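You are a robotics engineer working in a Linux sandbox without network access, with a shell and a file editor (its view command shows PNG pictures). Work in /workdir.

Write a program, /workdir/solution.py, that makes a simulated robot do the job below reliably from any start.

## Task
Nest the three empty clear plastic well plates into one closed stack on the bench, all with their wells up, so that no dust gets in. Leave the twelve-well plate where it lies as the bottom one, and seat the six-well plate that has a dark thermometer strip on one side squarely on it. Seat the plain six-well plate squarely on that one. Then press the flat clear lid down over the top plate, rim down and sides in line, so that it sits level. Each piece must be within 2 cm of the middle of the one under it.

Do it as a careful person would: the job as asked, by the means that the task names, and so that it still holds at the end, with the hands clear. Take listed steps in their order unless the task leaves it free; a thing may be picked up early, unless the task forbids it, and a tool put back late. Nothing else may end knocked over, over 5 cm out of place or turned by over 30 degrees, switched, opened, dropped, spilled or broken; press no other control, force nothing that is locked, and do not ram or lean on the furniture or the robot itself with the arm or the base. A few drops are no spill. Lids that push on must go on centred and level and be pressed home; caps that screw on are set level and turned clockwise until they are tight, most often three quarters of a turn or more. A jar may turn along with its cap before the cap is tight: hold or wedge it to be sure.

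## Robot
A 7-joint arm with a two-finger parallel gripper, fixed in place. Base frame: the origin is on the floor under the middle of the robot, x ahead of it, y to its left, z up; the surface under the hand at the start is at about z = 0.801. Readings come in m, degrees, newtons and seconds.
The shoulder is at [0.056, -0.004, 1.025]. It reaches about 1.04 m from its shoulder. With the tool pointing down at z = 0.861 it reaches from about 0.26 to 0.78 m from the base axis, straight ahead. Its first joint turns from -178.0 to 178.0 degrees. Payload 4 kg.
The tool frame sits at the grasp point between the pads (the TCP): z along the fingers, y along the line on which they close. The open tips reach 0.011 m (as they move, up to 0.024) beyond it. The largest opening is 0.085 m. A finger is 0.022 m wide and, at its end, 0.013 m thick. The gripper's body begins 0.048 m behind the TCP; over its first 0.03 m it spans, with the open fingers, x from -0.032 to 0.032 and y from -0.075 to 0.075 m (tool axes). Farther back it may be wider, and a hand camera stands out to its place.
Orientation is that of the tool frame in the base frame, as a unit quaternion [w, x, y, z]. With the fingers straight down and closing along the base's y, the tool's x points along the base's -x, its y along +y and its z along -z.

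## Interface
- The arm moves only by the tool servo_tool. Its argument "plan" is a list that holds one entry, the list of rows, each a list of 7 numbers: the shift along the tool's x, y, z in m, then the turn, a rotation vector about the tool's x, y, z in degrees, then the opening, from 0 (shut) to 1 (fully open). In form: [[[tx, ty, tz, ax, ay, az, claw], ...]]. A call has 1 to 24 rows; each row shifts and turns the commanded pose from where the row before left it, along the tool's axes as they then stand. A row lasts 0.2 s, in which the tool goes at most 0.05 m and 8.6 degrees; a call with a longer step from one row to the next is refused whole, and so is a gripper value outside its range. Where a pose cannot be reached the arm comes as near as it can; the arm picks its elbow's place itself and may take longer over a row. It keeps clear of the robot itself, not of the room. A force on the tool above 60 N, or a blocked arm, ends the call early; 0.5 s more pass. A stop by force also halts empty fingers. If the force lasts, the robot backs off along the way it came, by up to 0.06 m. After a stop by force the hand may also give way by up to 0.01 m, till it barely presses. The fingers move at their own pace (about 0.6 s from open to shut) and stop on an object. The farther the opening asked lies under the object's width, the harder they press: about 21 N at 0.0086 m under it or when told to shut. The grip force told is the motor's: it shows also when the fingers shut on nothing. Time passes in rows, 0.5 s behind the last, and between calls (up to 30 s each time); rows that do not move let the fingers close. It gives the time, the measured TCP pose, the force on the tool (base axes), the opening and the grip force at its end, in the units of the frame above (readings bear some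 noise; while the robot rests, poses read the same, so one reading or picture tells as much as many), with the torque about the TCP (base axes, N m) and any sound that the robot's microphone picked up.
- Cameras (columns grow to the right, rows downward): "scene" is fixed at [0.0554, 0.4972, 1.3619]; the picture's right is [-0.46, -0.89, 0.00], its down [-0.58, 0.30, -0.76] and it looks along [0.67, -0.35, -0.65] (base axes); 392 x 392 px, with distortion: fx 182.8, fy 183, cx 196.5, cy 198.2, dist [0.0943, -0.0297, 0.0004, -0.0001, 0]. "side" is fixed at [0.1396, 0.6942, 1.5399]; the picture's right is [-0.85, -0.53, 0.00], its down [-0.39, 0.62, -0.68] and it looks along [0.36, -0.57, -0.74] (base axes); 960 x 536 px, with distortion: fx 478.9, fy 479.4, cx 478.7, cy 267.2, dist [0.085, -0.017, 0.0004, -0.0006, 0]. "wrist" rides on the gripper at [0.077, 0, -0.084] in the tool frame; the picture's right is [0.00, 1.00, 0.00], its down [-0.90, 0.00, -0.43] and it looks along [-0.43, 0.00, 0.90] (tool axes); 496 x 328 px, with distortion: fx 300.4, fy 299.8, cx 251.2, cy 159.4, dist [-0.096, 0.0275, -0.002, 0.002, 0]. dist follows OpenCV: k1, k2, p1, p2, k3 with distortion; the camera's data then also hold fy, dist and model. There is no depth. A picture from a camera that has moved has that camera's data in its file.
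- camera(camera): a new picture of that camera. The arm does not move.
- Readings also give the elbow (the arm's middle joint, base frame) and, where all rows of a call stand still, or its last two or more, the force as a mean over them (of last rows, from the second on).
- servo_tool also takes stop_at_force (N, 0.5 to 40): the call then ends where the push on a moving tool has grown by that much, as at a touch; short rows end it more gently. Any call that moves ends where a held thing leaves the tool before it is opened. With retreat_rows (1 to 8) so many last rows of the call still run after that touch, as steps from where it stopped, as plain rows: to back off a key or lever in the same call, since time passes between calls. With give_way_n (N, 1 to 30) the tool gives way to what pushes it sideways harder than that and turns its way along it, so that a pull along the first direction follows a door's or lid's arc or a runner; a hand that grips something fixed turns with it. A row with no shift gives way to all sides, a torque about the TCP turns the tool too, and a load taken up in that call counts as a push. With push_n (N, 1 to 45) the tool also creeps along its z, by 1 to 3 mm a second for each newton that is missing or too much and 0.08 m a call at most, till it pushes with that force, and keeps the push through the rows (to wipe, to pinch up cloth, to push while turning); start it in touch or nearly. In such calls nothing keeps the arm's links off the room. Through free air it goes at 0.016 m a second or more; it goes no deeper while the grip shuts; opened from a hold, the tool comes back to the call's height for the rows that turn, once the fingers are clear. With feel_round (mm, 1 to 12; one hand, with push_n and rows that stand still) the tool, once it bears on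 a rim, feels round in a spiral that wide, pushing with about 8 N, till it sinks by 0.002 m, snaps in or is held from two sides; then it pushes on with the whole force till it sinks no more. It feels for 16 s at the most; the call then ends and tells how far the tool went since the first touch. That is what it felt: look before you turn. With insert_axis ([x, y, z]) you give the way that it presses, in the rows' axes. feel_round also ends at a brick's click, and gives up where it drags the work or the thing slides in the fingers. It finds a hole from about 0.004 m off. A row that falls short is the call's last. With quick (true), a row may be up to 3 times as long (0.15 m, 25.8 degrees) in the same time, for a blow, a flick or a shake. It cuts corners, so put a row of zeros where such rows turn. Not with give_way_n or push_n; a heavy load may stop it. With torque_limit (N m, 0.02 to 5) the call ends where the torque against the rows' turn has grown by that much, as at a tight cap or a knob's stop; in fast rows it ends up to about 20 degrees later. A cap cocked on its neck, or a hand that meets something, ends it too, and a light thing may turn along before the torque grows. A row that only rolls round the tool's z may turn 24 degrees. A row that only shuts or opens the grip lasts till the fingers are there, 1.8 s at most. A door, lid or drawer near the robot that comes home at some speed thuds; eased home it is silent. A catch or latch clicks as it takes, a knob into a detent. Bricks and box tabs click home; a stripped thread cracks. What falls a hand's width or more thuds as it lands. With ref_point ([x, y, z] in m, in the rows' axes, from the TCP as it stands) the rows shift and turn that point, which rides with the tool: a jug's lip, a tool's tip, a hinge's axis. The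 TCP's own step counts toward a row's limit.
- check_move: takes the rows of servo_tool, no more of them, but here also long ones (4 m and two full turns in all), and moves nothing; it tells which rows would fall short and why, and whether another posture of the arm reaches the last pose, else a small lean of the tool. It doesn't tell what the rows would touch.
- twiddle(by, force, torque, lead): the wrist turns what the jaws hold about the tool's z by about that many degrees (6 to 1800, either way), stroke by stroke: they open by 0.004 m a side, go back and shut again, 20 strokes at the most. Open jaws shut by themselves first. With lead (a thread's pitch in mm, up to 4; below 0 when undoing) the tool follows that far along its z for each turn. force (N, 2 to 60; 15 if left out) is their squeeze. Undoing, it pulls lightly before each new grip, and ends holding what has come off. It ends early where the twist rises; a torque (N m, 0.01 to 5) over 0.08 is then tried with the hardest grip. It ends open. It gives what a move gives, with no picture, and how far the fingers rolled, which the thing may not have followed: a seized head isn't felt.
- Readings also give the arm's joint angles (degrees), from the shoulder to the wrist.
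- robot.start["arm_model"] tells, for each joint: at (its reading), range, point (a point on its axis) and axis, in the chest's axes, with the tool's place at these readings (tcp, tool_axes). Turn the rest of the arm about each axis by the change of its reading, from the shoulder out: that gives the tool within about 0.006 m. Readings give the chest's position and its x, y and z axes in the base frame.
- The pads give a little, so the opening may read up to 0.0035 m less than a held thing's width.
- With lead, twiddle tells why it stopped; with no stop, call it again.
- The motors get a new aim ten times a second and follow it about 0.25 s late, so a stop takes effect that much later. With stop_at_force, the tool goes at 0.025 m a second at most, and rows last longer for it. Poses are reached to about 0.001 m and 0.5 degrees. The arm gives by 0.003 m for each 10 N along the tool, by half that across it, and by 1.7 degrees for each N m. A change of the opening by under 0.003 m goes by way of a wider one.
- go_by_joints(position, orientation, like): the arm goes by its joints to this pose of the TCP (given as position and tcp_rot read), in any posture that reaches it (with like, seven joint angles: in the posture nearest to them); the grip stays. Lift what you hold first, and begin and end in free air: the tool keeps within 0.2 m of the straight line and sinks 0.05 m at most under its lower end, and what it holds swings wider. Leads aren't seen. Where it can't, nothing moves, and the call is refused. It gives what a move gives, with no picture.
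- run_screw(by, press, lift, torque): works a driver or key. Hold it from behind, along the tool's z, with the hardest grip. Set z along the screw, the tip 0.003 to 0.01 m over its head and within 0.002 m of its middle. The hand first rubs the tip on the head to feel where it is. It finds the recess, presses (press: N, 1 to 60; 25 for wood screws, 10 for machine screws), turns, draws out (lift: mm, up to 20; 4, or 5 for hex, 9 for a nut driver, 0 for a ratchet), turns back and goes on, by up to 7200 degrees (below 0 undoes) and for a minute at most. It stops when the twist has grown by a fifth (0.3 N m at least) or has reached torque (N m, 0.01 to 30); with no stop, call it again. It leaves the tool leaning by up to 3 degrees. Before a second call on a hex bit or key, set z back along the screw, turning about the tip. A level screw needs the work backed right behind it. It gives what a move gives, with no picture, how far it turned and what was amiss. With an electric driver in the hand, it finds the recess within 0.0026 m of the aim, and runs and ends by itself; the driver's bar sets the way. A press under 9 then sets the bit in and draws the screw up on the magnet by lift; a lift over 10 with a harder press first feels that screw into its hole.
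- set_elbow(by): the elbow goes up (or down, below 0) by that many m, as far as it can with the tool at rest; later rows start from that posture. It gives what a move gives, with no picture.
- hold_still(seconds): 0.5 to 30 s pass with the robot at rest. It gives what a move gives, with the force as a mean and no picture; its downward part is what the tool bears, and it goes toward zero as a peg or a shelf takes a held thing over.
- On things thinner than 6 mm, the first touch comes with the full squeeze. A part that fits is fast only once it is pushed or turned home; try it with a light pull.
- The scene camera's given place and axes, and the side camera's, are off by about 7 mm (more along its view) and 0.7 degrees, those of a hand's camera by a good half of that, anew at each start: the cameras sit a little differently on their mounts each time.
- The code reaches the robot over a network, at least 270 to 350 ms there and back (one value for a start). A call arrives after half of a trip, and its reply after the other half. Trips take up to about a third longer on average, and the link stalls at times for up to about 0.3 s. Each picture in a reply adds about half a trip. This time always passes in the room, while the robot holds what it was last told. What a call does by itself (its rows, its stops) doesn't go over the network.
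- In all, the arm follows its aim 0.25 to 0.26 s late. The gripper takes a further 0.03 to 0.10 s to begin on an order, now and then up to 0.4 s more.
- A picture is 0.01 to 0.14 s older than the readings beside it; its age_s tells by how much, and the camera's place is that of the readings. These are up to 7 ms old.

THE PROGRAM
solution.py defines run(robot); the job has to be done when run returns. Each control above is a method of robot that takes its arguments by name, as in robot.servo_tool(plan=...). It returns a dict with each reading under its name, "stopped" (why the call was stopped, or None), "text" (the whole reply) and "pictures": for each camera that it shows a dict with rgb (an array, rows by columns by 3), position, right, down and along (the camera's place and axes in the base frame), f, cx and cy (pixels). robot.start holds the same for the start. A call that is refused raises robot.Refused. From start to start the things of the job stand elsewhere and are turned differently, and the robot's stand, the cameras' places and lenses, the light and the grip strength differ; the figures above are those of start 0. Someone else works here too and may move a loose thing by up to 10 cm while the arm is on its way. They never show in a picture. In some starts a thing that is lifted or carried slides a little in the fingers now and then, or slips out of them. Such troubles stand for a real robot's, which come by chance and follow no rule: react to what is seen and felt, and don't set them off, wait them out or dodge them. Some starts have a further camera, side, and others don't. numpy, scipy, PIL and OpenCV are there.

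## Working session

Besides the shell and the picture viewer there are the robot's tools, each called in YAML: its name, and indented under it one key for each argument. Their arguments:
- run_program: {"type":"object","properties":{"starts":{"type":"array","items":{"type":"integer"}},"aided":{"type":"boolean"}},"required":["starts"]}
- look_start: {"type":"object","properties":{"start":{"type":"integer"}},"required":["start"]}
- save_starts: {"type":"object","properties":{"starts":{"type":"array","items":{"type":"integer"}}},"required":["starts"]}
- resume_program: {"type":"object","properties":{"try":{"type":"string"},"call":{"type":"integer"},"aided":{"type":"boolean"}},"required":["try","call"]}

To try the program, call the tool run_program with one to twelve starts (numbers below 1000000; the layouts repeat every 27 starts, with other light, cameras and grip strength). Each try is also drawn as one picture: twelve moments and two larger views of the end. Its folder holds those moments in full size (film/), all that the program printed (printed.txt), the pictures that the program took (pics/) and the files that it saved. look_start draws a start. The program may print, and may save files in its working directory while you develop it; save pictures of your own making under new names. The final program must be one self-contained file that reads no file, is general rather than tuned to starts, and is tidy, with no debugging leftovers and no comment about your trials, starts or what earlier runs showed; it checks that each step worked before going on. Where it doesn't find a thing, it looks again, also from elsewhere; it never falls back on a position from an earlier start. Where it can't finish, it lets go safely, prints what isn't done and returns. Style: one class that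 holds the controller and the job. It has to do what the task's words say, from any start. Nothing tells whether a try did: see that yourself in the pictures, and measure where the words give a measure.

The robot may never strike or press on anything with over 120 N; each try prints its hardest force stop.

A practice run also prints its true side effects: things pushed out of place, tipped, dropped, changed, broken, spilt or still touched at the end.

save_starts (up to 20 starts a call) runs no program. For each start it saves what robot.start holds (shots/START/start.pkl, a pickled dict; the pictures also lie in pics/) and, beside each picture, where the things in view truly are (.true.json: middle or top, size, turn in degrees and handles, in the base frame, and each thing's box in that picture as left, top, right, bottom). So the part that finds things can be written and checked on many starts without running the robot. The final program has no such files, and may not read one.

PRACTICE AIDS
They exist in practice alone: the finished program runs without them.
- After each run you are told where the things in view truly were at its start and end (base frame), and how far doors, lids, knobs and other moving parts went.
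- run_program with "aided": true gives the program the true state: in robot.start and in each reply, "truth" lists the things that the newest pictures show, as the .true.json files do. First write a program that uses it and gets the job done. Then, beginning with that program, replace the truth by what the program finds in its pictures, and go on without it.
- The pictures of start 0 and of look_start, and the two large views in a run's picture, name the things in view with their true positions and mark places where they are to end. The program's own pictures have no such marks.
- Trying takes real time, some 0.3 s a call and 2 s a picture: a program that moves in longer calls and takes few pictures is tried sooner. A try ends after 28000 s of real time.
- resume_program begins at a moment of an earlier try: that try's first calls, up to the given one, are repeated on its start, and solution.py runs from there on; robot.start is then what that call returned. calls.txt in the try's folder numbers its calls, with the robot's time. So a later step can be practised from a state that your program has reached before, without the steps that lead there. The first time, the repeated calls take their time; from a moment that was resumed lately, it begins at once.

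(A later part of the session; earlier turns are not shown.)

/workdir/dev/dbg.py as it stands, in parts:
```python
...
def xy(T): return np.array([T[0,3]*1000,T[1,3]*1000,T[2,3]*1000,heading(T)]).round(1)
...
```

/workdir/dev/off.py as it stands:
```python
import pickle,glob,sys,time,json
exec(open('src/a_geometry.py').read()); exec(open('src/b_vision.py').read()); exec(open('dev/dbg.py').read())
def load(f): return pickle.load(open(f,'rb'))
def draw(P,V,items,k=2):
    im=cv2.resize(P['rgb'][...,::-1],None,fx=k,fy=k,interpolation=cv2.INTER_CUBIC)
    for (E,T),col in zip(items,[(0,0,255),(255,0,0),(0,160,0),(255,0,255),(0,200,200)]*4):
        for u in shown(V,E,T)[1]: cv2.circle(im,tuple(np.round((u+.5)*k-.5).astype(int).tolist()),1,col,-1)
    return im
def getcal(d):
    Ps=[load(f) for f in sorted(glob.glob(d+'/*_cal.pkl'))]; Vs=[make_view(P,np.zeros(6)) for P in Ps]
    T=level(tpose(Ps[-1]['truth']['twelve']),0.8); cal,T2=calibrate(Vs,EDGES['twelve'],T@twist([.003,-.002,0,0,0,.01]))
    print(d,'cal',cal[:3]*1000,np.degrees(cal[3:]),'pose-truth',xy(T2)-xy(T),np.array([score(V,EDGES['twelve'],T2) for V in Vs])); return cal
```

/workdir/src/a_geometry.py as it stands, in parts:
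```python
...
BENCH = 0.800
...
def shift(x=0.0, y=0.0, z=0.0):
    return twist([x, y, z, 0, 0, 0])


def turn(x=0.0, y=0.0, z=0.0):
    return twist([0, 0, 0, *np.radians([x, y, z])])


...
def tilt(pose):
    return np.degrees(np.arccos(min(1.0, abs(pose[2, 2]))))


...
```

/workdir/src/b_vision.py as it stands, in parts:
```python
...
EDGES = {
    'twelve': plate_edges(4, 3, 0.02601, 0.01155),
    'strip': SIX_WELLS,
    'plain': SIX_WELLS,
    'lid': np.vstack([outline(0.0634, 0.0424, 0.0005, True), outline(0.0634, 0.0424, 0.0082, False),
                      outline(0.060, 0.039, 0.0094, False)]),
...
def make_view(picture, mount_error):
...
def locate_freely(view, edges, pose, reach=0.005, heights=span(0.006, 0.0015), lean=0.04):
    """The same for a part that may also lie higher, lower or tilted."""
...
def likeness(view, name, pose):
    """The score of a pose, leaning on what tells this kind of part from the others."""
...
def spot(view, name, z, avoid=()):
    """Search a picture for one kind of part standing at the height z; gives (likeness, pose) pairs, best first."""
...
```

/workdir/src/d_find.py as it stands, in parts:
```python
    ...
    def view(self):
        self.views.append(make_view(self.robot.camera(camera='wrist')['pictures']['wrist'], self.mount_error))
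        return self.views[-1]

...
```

View /workdir/v/m.png

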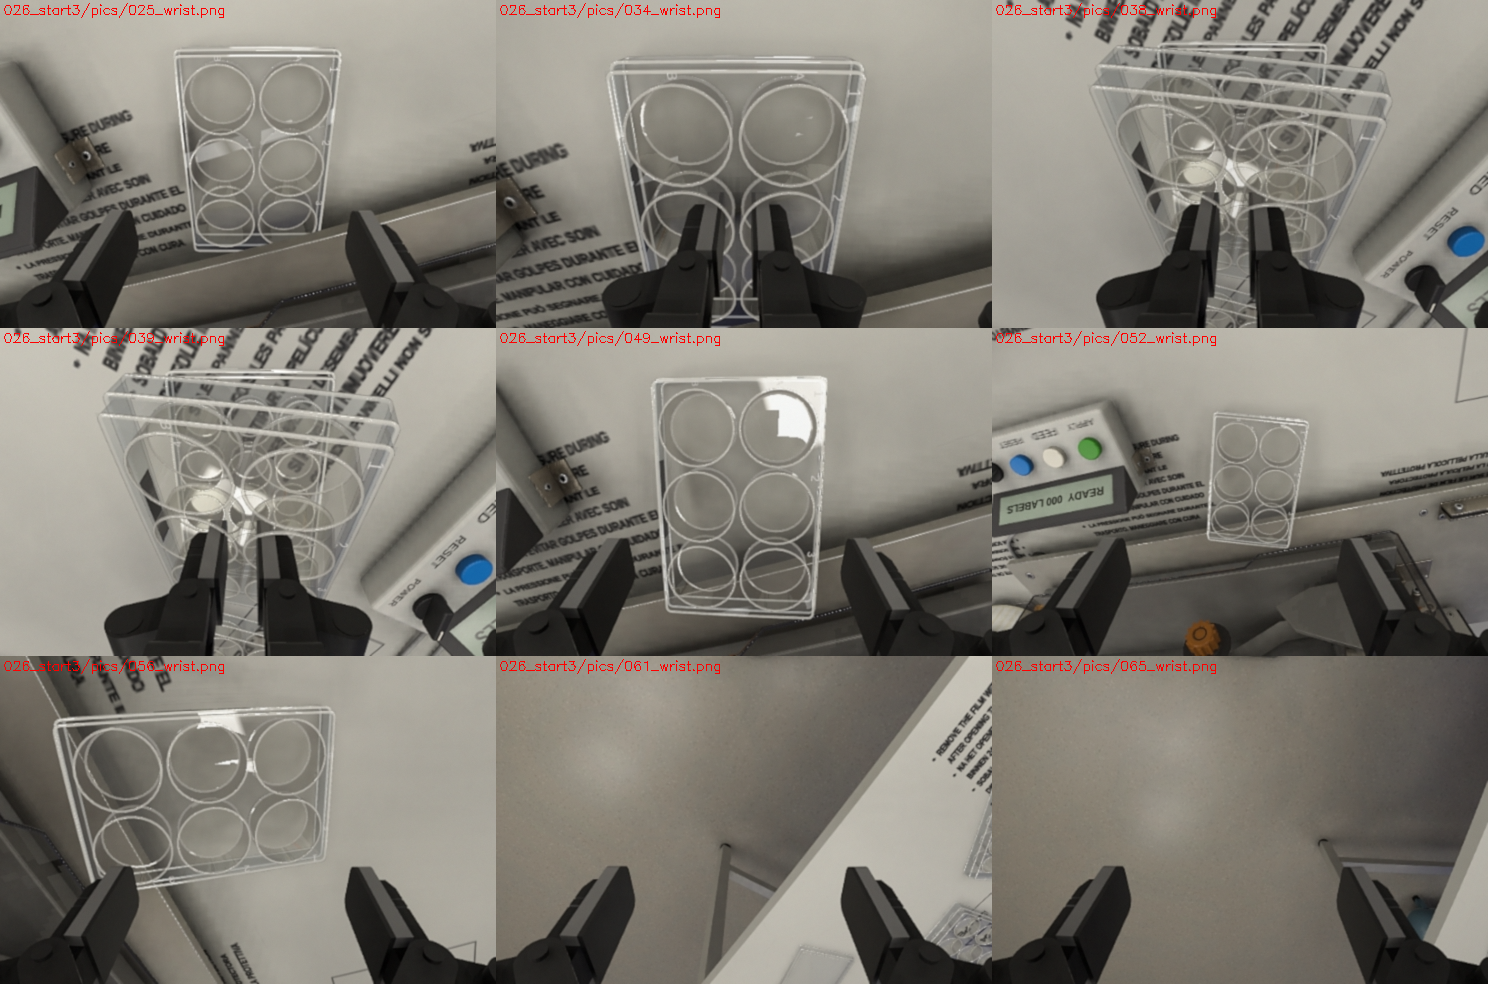

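View /workdir/runs/026_start3/film.png

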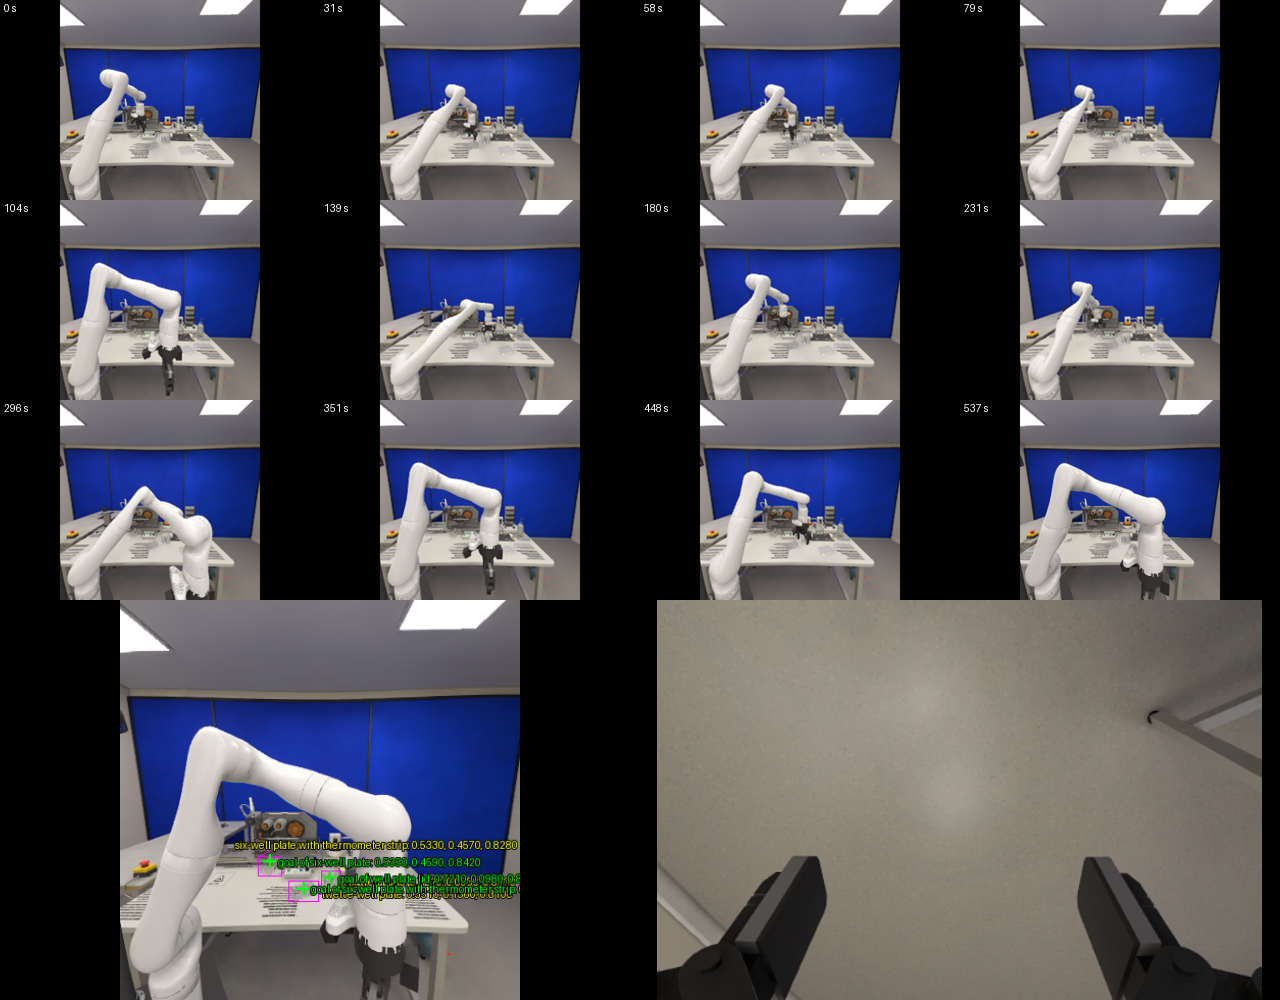

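```bash
cd /workdir; python - <<'E'
import cv2,numpy as np
R='runs/026_start3/pics/'
a=cv2.imread(R+'025_wrist.png')[170:300,150:380]; b=cv2.imread(R+'023_wrist.png'); c=cv2.imread(R+'020_wrist.png')
s=cv2.imread(R+'000_side.png')
print(s.shape)
M=np.zeros((1060,1500,3),np.uint8)
M[:520,:920]=cv2.resize(a,None,fx=4,fy=4,interpolation=cv2.INTER_CUBIC)
M[:328,950:950+496]=b; M[340:668,950:950+496]=c
M[524:1060,:940]=s[:536,:940]
cv2.imwrite('v/m.png',M)
E
cat shots/3/pics/*side.true.json 2>/dev/null | python -c "
import json,sys
d=json.load(sys.stdin); d=d.get('things',d) if isinstance(d,dict) else d
for t in d: print(t)
" | cut -c1-260; ls shots/3 shots/3/pics
```

```text
(536, 960, 3)
{'name': 'six-well plate with thermometer strip', 'centre': [0.531, 0.454, 0.81], 'size': [0.128, 0.086, 0.02], 'yaw': 27.0, 'tilt': 0, 'foot_top_z': [0.8, 0.82], 'box': [628, 221, 707, 283]}
{'name': 'twelve-well plate', 'centre': [0.551, 0.136, 0.81], 'size': [0.128, 0.085, 0.02], 'yaw': 165.0, 'tilt': 0, 'foot_top_z': [0.8, 0.82], 'box': [468, 254, 523, 316]}
{'name': 'six-well plate', 'centre': [0.721, 0.098, 0.81], 'size': [0.128, 0.085, 0.02], 'yaw': -126.0, 'tilt': 0, 'foot_top_z': [0.8, 0.82], 'box': [444, 328, 550, 406]}
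{'name': 'well plate lid', 'centre': [0.746, -0.147, 0.805], 'size': [0.128, 0.086, 0.01], 'yaw': 149.0, 'tilt': 0, 'foot_top_z': [0.8, 0.81], 'box': [262, 366, 373, 466]}
{'name': 'apply button', 'centre': [0.578, 0.311, 0.834], 'handles': [[0.578, 0.311, 0.837]], 'moves': 'slides', 'axis': [0.0, 0.0, -1.0], 'now': -0.0, 'shut_open': [0.0, 0.004], 'box': [599, 262, 612, 273]}
{'name': 'feed button', 'centre': [0.604, 0.284, 0.834], 'handles': [[0.604, 0.284, 0.837]], 'moves': 'slides', 'axis': [0.0, 0.0, -1.0], 'now': -0.0, 'shut_open': [0.0, 0.004], 'box': [589, 274, 602, 286]}
{'name': 'reset button', 'centre': [0.631, 0.258, 0.834], 'handles': [[0.631, 0.258, 0.837]], 'moves': 'slides', 'axis': [0.0, 0.0, -1.0], 'now': -0.0, 'shut_open': [0.0, 0.004], 'box': [579, 288, 592, 300]}
{'name': 'labeller power switch', 'centre': [0.657, 0.231, 0.839], 'handles': [[0.657, 0.231, 0.844]], 'moves': 'turns', 'axis': [0.0, 0.0, -1.0], 'pivot': [0.657, 0.231, 0.83], 'now': 60.0, 'shut_open': [0.0, 60.0], 'box': [567, 294, 582, 314]}
{'name': 'printer cover', 'centre': [0.679, 0.485, 1.012], 'handles': [[0.624, 0.483, 0.969]], 'moves': 'turns', 'axis': [-0.71, 0.71, 0.0], 'pivot': [0.733, 0.592, 1.12], 'now': -0.0, 'shut_open': [0.0, 165.0], 'box': [671, 54, 934, 421]}
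shots/3:
pics
start.pkl

shots/3/pics:
000_scene.json
000_scene.png
000_scene.true.json
000_side.json
000_side.png
000_side.true.json
000_wrist.json
000_wrist.png
000_wrist.true.json
```

View /workdir/v/m.png

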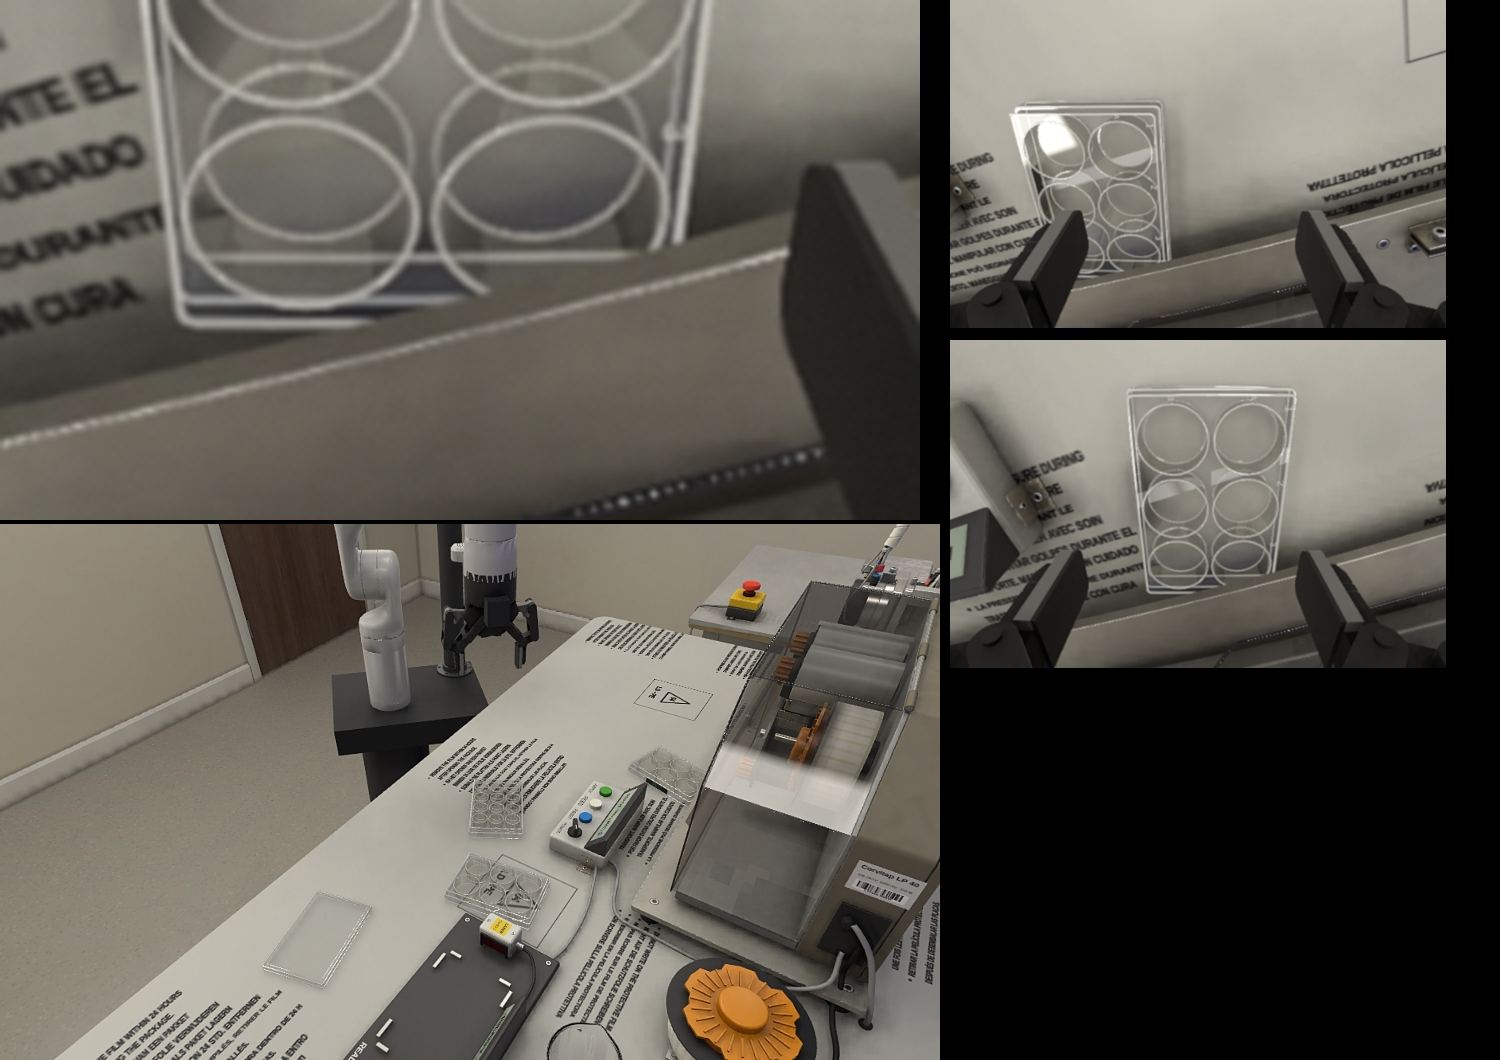

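```bash
cd /workdir; ls shots | sort -n | tr '\n' ' '; cat > dev/maps.py <<'E'
import json,glob,pickle,numpy as np,cv2
def things(s):
    o={}
    for f in glob.glob(f'shots/{s}/pics/*.true.json'):
        d=json.load(open(f)); d=d.get('things',d) if isinstance(d,dict) else d
        for t in d: o[t['name']]=t
    return o
if __name__=='__main__':
    names=set()
    M=np.full((5*330,6*300,3),255,np.uint8)
    for s in range(27):
        T=things(s); names|=set(T)
        ox,oy=s%6*300,s//6*330
        px=lambda p:(int(ox+170-p[1]*230),int(oy+290-p[0]*230*1.0))
        cv2.putText(M,str(s),(ox+5,oy+20),0,.6,(0,0,0),2); cv2.circle(M,px([.056,0]),4,(0,0,0),-1)
        for n,c in (('twelve-well plate',(255,0,0)),('six-well plate with thermometer strip',(0,0,255)),('six-well plate',(0,160,0)),('well plate lid',(200,0,200))):
            if n in T:
                t=T[n]; a=np.radians(t['yaw']); R=np.array([[np.cos(a),-np.sin(a)],[np.sin(a),np.cos(a)]])
                C=np.array([[1,1],[1,-1],[-1,-1],[-1,1]])*[.064,.043]@R.T+t['centre'][:2]
                cv2.polylines(M,[np.array([px(p) for p in C])],True,c,1)
                if 'printer cover' in T and 'strip' in n:
                    p=T['printer cover']; ax=np.array(p['axis'][:2]); nn=np.array([ax[1],-ax[0]]); nn/=np.linalg.norm(nn)
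                    d=np.array(t['centre'][:2])-[.056,0]
                    print(s,'under %.0f'%(1e3*((C@nn).max()-(np.array(p['pivot'][:2])@nn-.188))),'angle %.0f'%np.degrees(np.arccos(d@nn/np.linalg.norm(d))),'r %.2f'%np.linalg.norm(d))
        for n,t in T.items():
            if 'button' in n or 'switch' in n: cv2.circle(M,px(t['centre']),2,(0,0,0),-1)
        if 'apply button' in T and 'reset button' in T:
            a,b=np.array(T['apply button']['centre'][:2]),np.array(T['reset button']['centre'][:2]); u=(b-a)/np.linalg.norm(b-a); v=np.array([-u[1],u[0]])
            C=[a+u*x+v*y for x,y in ((-.028,-.025),(.142,-.025),(.142,.07),(-.028,.07))]
            cv2.polylines(M,[np.array([px(p) for p in C])],True,(0,0,0),1)
        if 'printer cover' in T:
            p=T['printer cover']; ax=np.array(p['axis'][:2]); nn=np.array([ax[1],-ax[0]]); c=np.array(p['pivot'][:2])-.188*nn
            cv2.line(M,px(c+.25*ax),px(c-.25*ax),(90,90,90),2)
    cv2.imwrite('v/m.png',M); print(names)
E
python dev/maps.py
```

```text
0 1 2 3 4 5 6 7 8 9 10 11 12 13 14 15 16 17 18 19 20 21 22 23 24 25 26 27 28 29 30 31 32 33 34 35 36 37 38 39 2 under 12 angle 5 r 0.66
3 under 22 angle 1 r 0.66
11 under -49 angle 6 r 0.57
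12 under -98 angle 17 r 0.51
13 under -52 angle 14 r 0.60
15 under -71 angle 18 r 0.60
17 under -37 angle 4 r 0.60
18 under -61 angle 0 r 0.57
19 under -38 angle 1 r 0.61
20 under -72 angle 7 r 0.56
21 under -35 angle 3 r 0.65
22 under -119 angle 0 r 0.52
23 under -48 angle 10 r 0.55
24 under -119 angle 21 r 0.58
25 under -115 angle 3 r 0.53
{'liner rewind knob', 'ribbon supply knob', 'ribbon take-up knob', 'label reel', 'labeller power switch', 'read button', 'well plate lid', 'six-well plate with thermometer strip', 'feed button', 'twelve-well plate', 'print head', 'six-well plate', 'apply button', 'print head lever', 'printer cover', 'reset button'}
```

View /workdir/v/m.png

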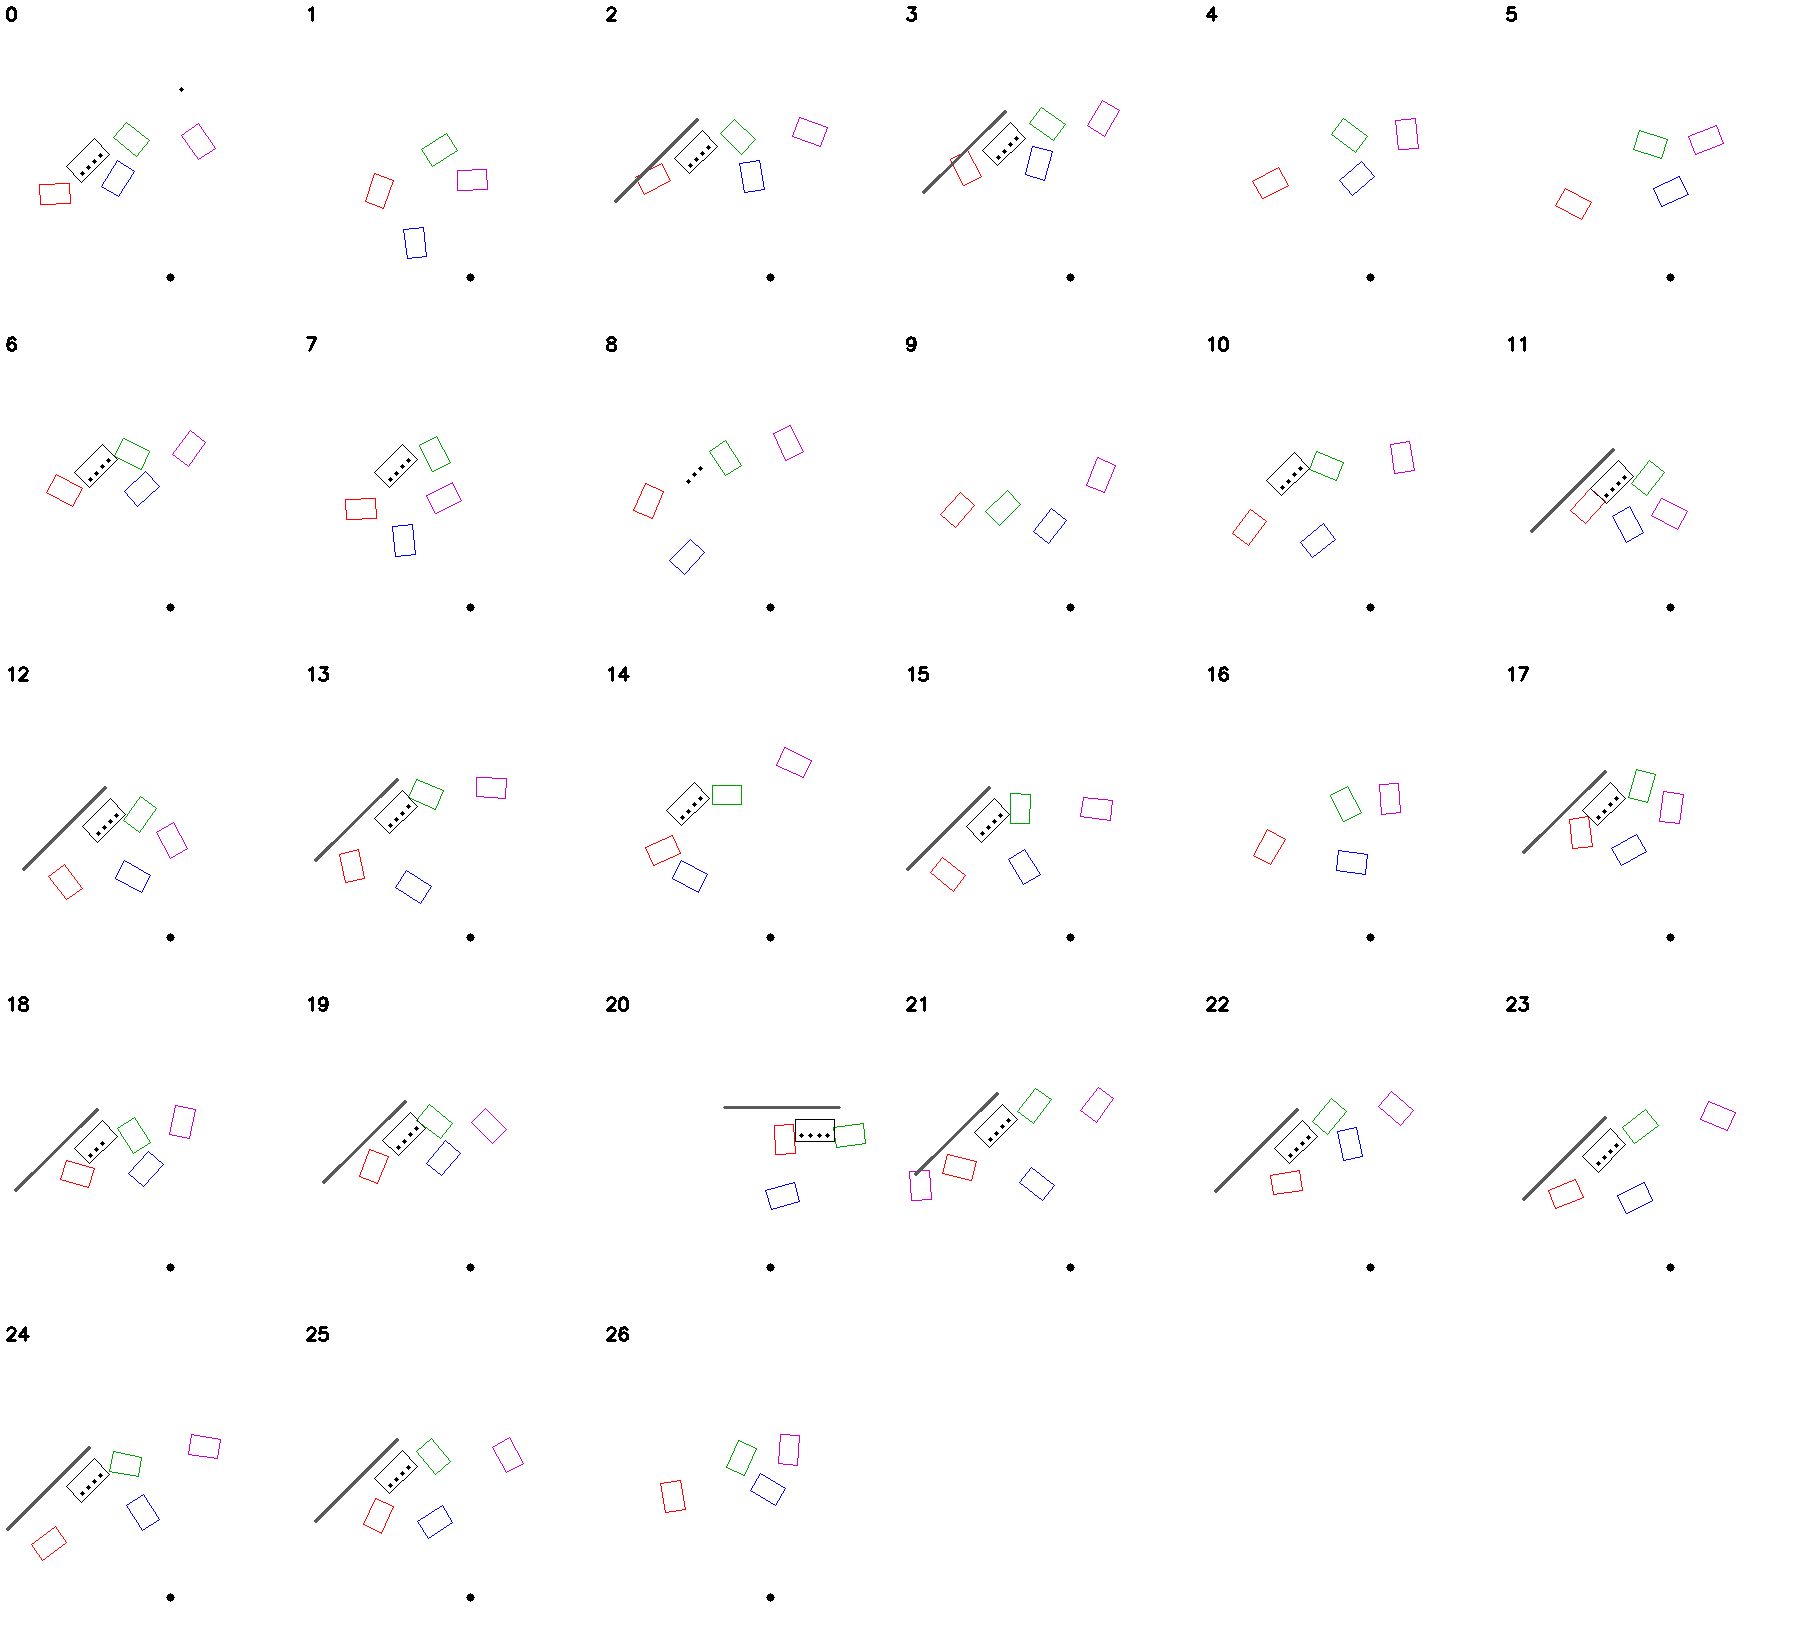

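```bash
cd /workdir; cat > dev/t10.py <<'E'
exec(open('dev/off.py').read())
def spot_on(view, name, planes):
    found = []
    for plane in planes:
        seen = SimpleNamespace(**{**vars(view), 'pose': inv(plane) @ view.pose})
        for f0, pose in spot(seen, name, 0.0)[:1]:
            t=time.time()
            pose = locate_freely(view, EDGES[name], plane @ pose)
            found.append((likeness(view, name, pose), pose, f0, time.time()-t))
    return sorted(found,key=itemgetter(0),reverse=True)
cal=np.r_[np.array([2.82,-.29,.84])/1e3,np.radians([-.41,.54,-.21])]
for n in (13,14,15):
    P=load('runs/026_start3/%03d_v.pkl'%n); V=make_view(P,cal); print(n,P['tcp'],P['truth']['strip']['centre'],P['truth']['strip']['tilt'])
    for mid in ((.533,.457),(.50,.48)):
        planes=[shift(*mid,BENCH+z) for z in (0,.02,.038)]+[shift(*mid,BENCH+.055*np.sin(np.radians(a)))@turn(z=d)@turn(y=a) for a,k in ((10,6),(20,10)) for d in np.arange(k)*360/k]
        t=time.time(); F=spot_on(V,'strip',planes); print('  %.1fs'%(time.time()-t),'free %.2f'%F[0][3],*['%.2f(%.2f) %s t%.0f;'%(f,f0,xy(p).astype(int),tilt(p)) for f,p,f0,_ in F[:5]])
E
python dev/t10.py
```

```text
13 [0.4825, 0.4081, 0.9983] [0.533, 0.457, 0.828] 14
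  15.5s free 0.07 0.69(0.29) [533 457 819  28] t13; 0.69(0.31) [533 457 819  28] t13; 0.69(0.46) [533 457 819  28] t13; 0.69(0.51) [533 457 819  28] t13; 0.69(0.23) [533 457 819  28] t12;
  14.9s free 0.06 0.69(0.43) [533 457 819  28] t13; 0.69(0.30) [533 457 819  28] t13; 0.69(0.49) [533 457 819  28] t13; 0.69(0.23) [533 457 819  28] t12; 0.68(0.32) [ 533  457  819 -151] t13;
14 [0.5097, 0.4664, 0.8832] [0.533, 0.457, 0.828] 14
  16.0s free 0.07 0.80(0.29) [535 458 817  28] t14; 0.80(0.39) [535 458 817  28] t14; 0.80(0.40) [535 458 817  28] t14; 0.38(0.31) [567 474 820  28] t5; 0.32(0.24) [532 460 815  32] t11;
  15.5s free 0.10 0.80(0.30) [535 458 817  28] t14; 0.80(0.36) [535 458 817  28] t14; 0.80(0.33) [535 458 817  28] t14; 0.38(0.31) [567 474 820  28] t5; 0.33(0.26) [526 430 811 -59] t6;
15 [0.3927, -0.1664, 1.0311] [0.533, 0.457, 0.828] 14
  7.5s free 0.09 0.23(0.20) [703  58 817 143] t2;
  7.6s free 0.11 0.23(0.20) [703  58 817 143] t2;
```

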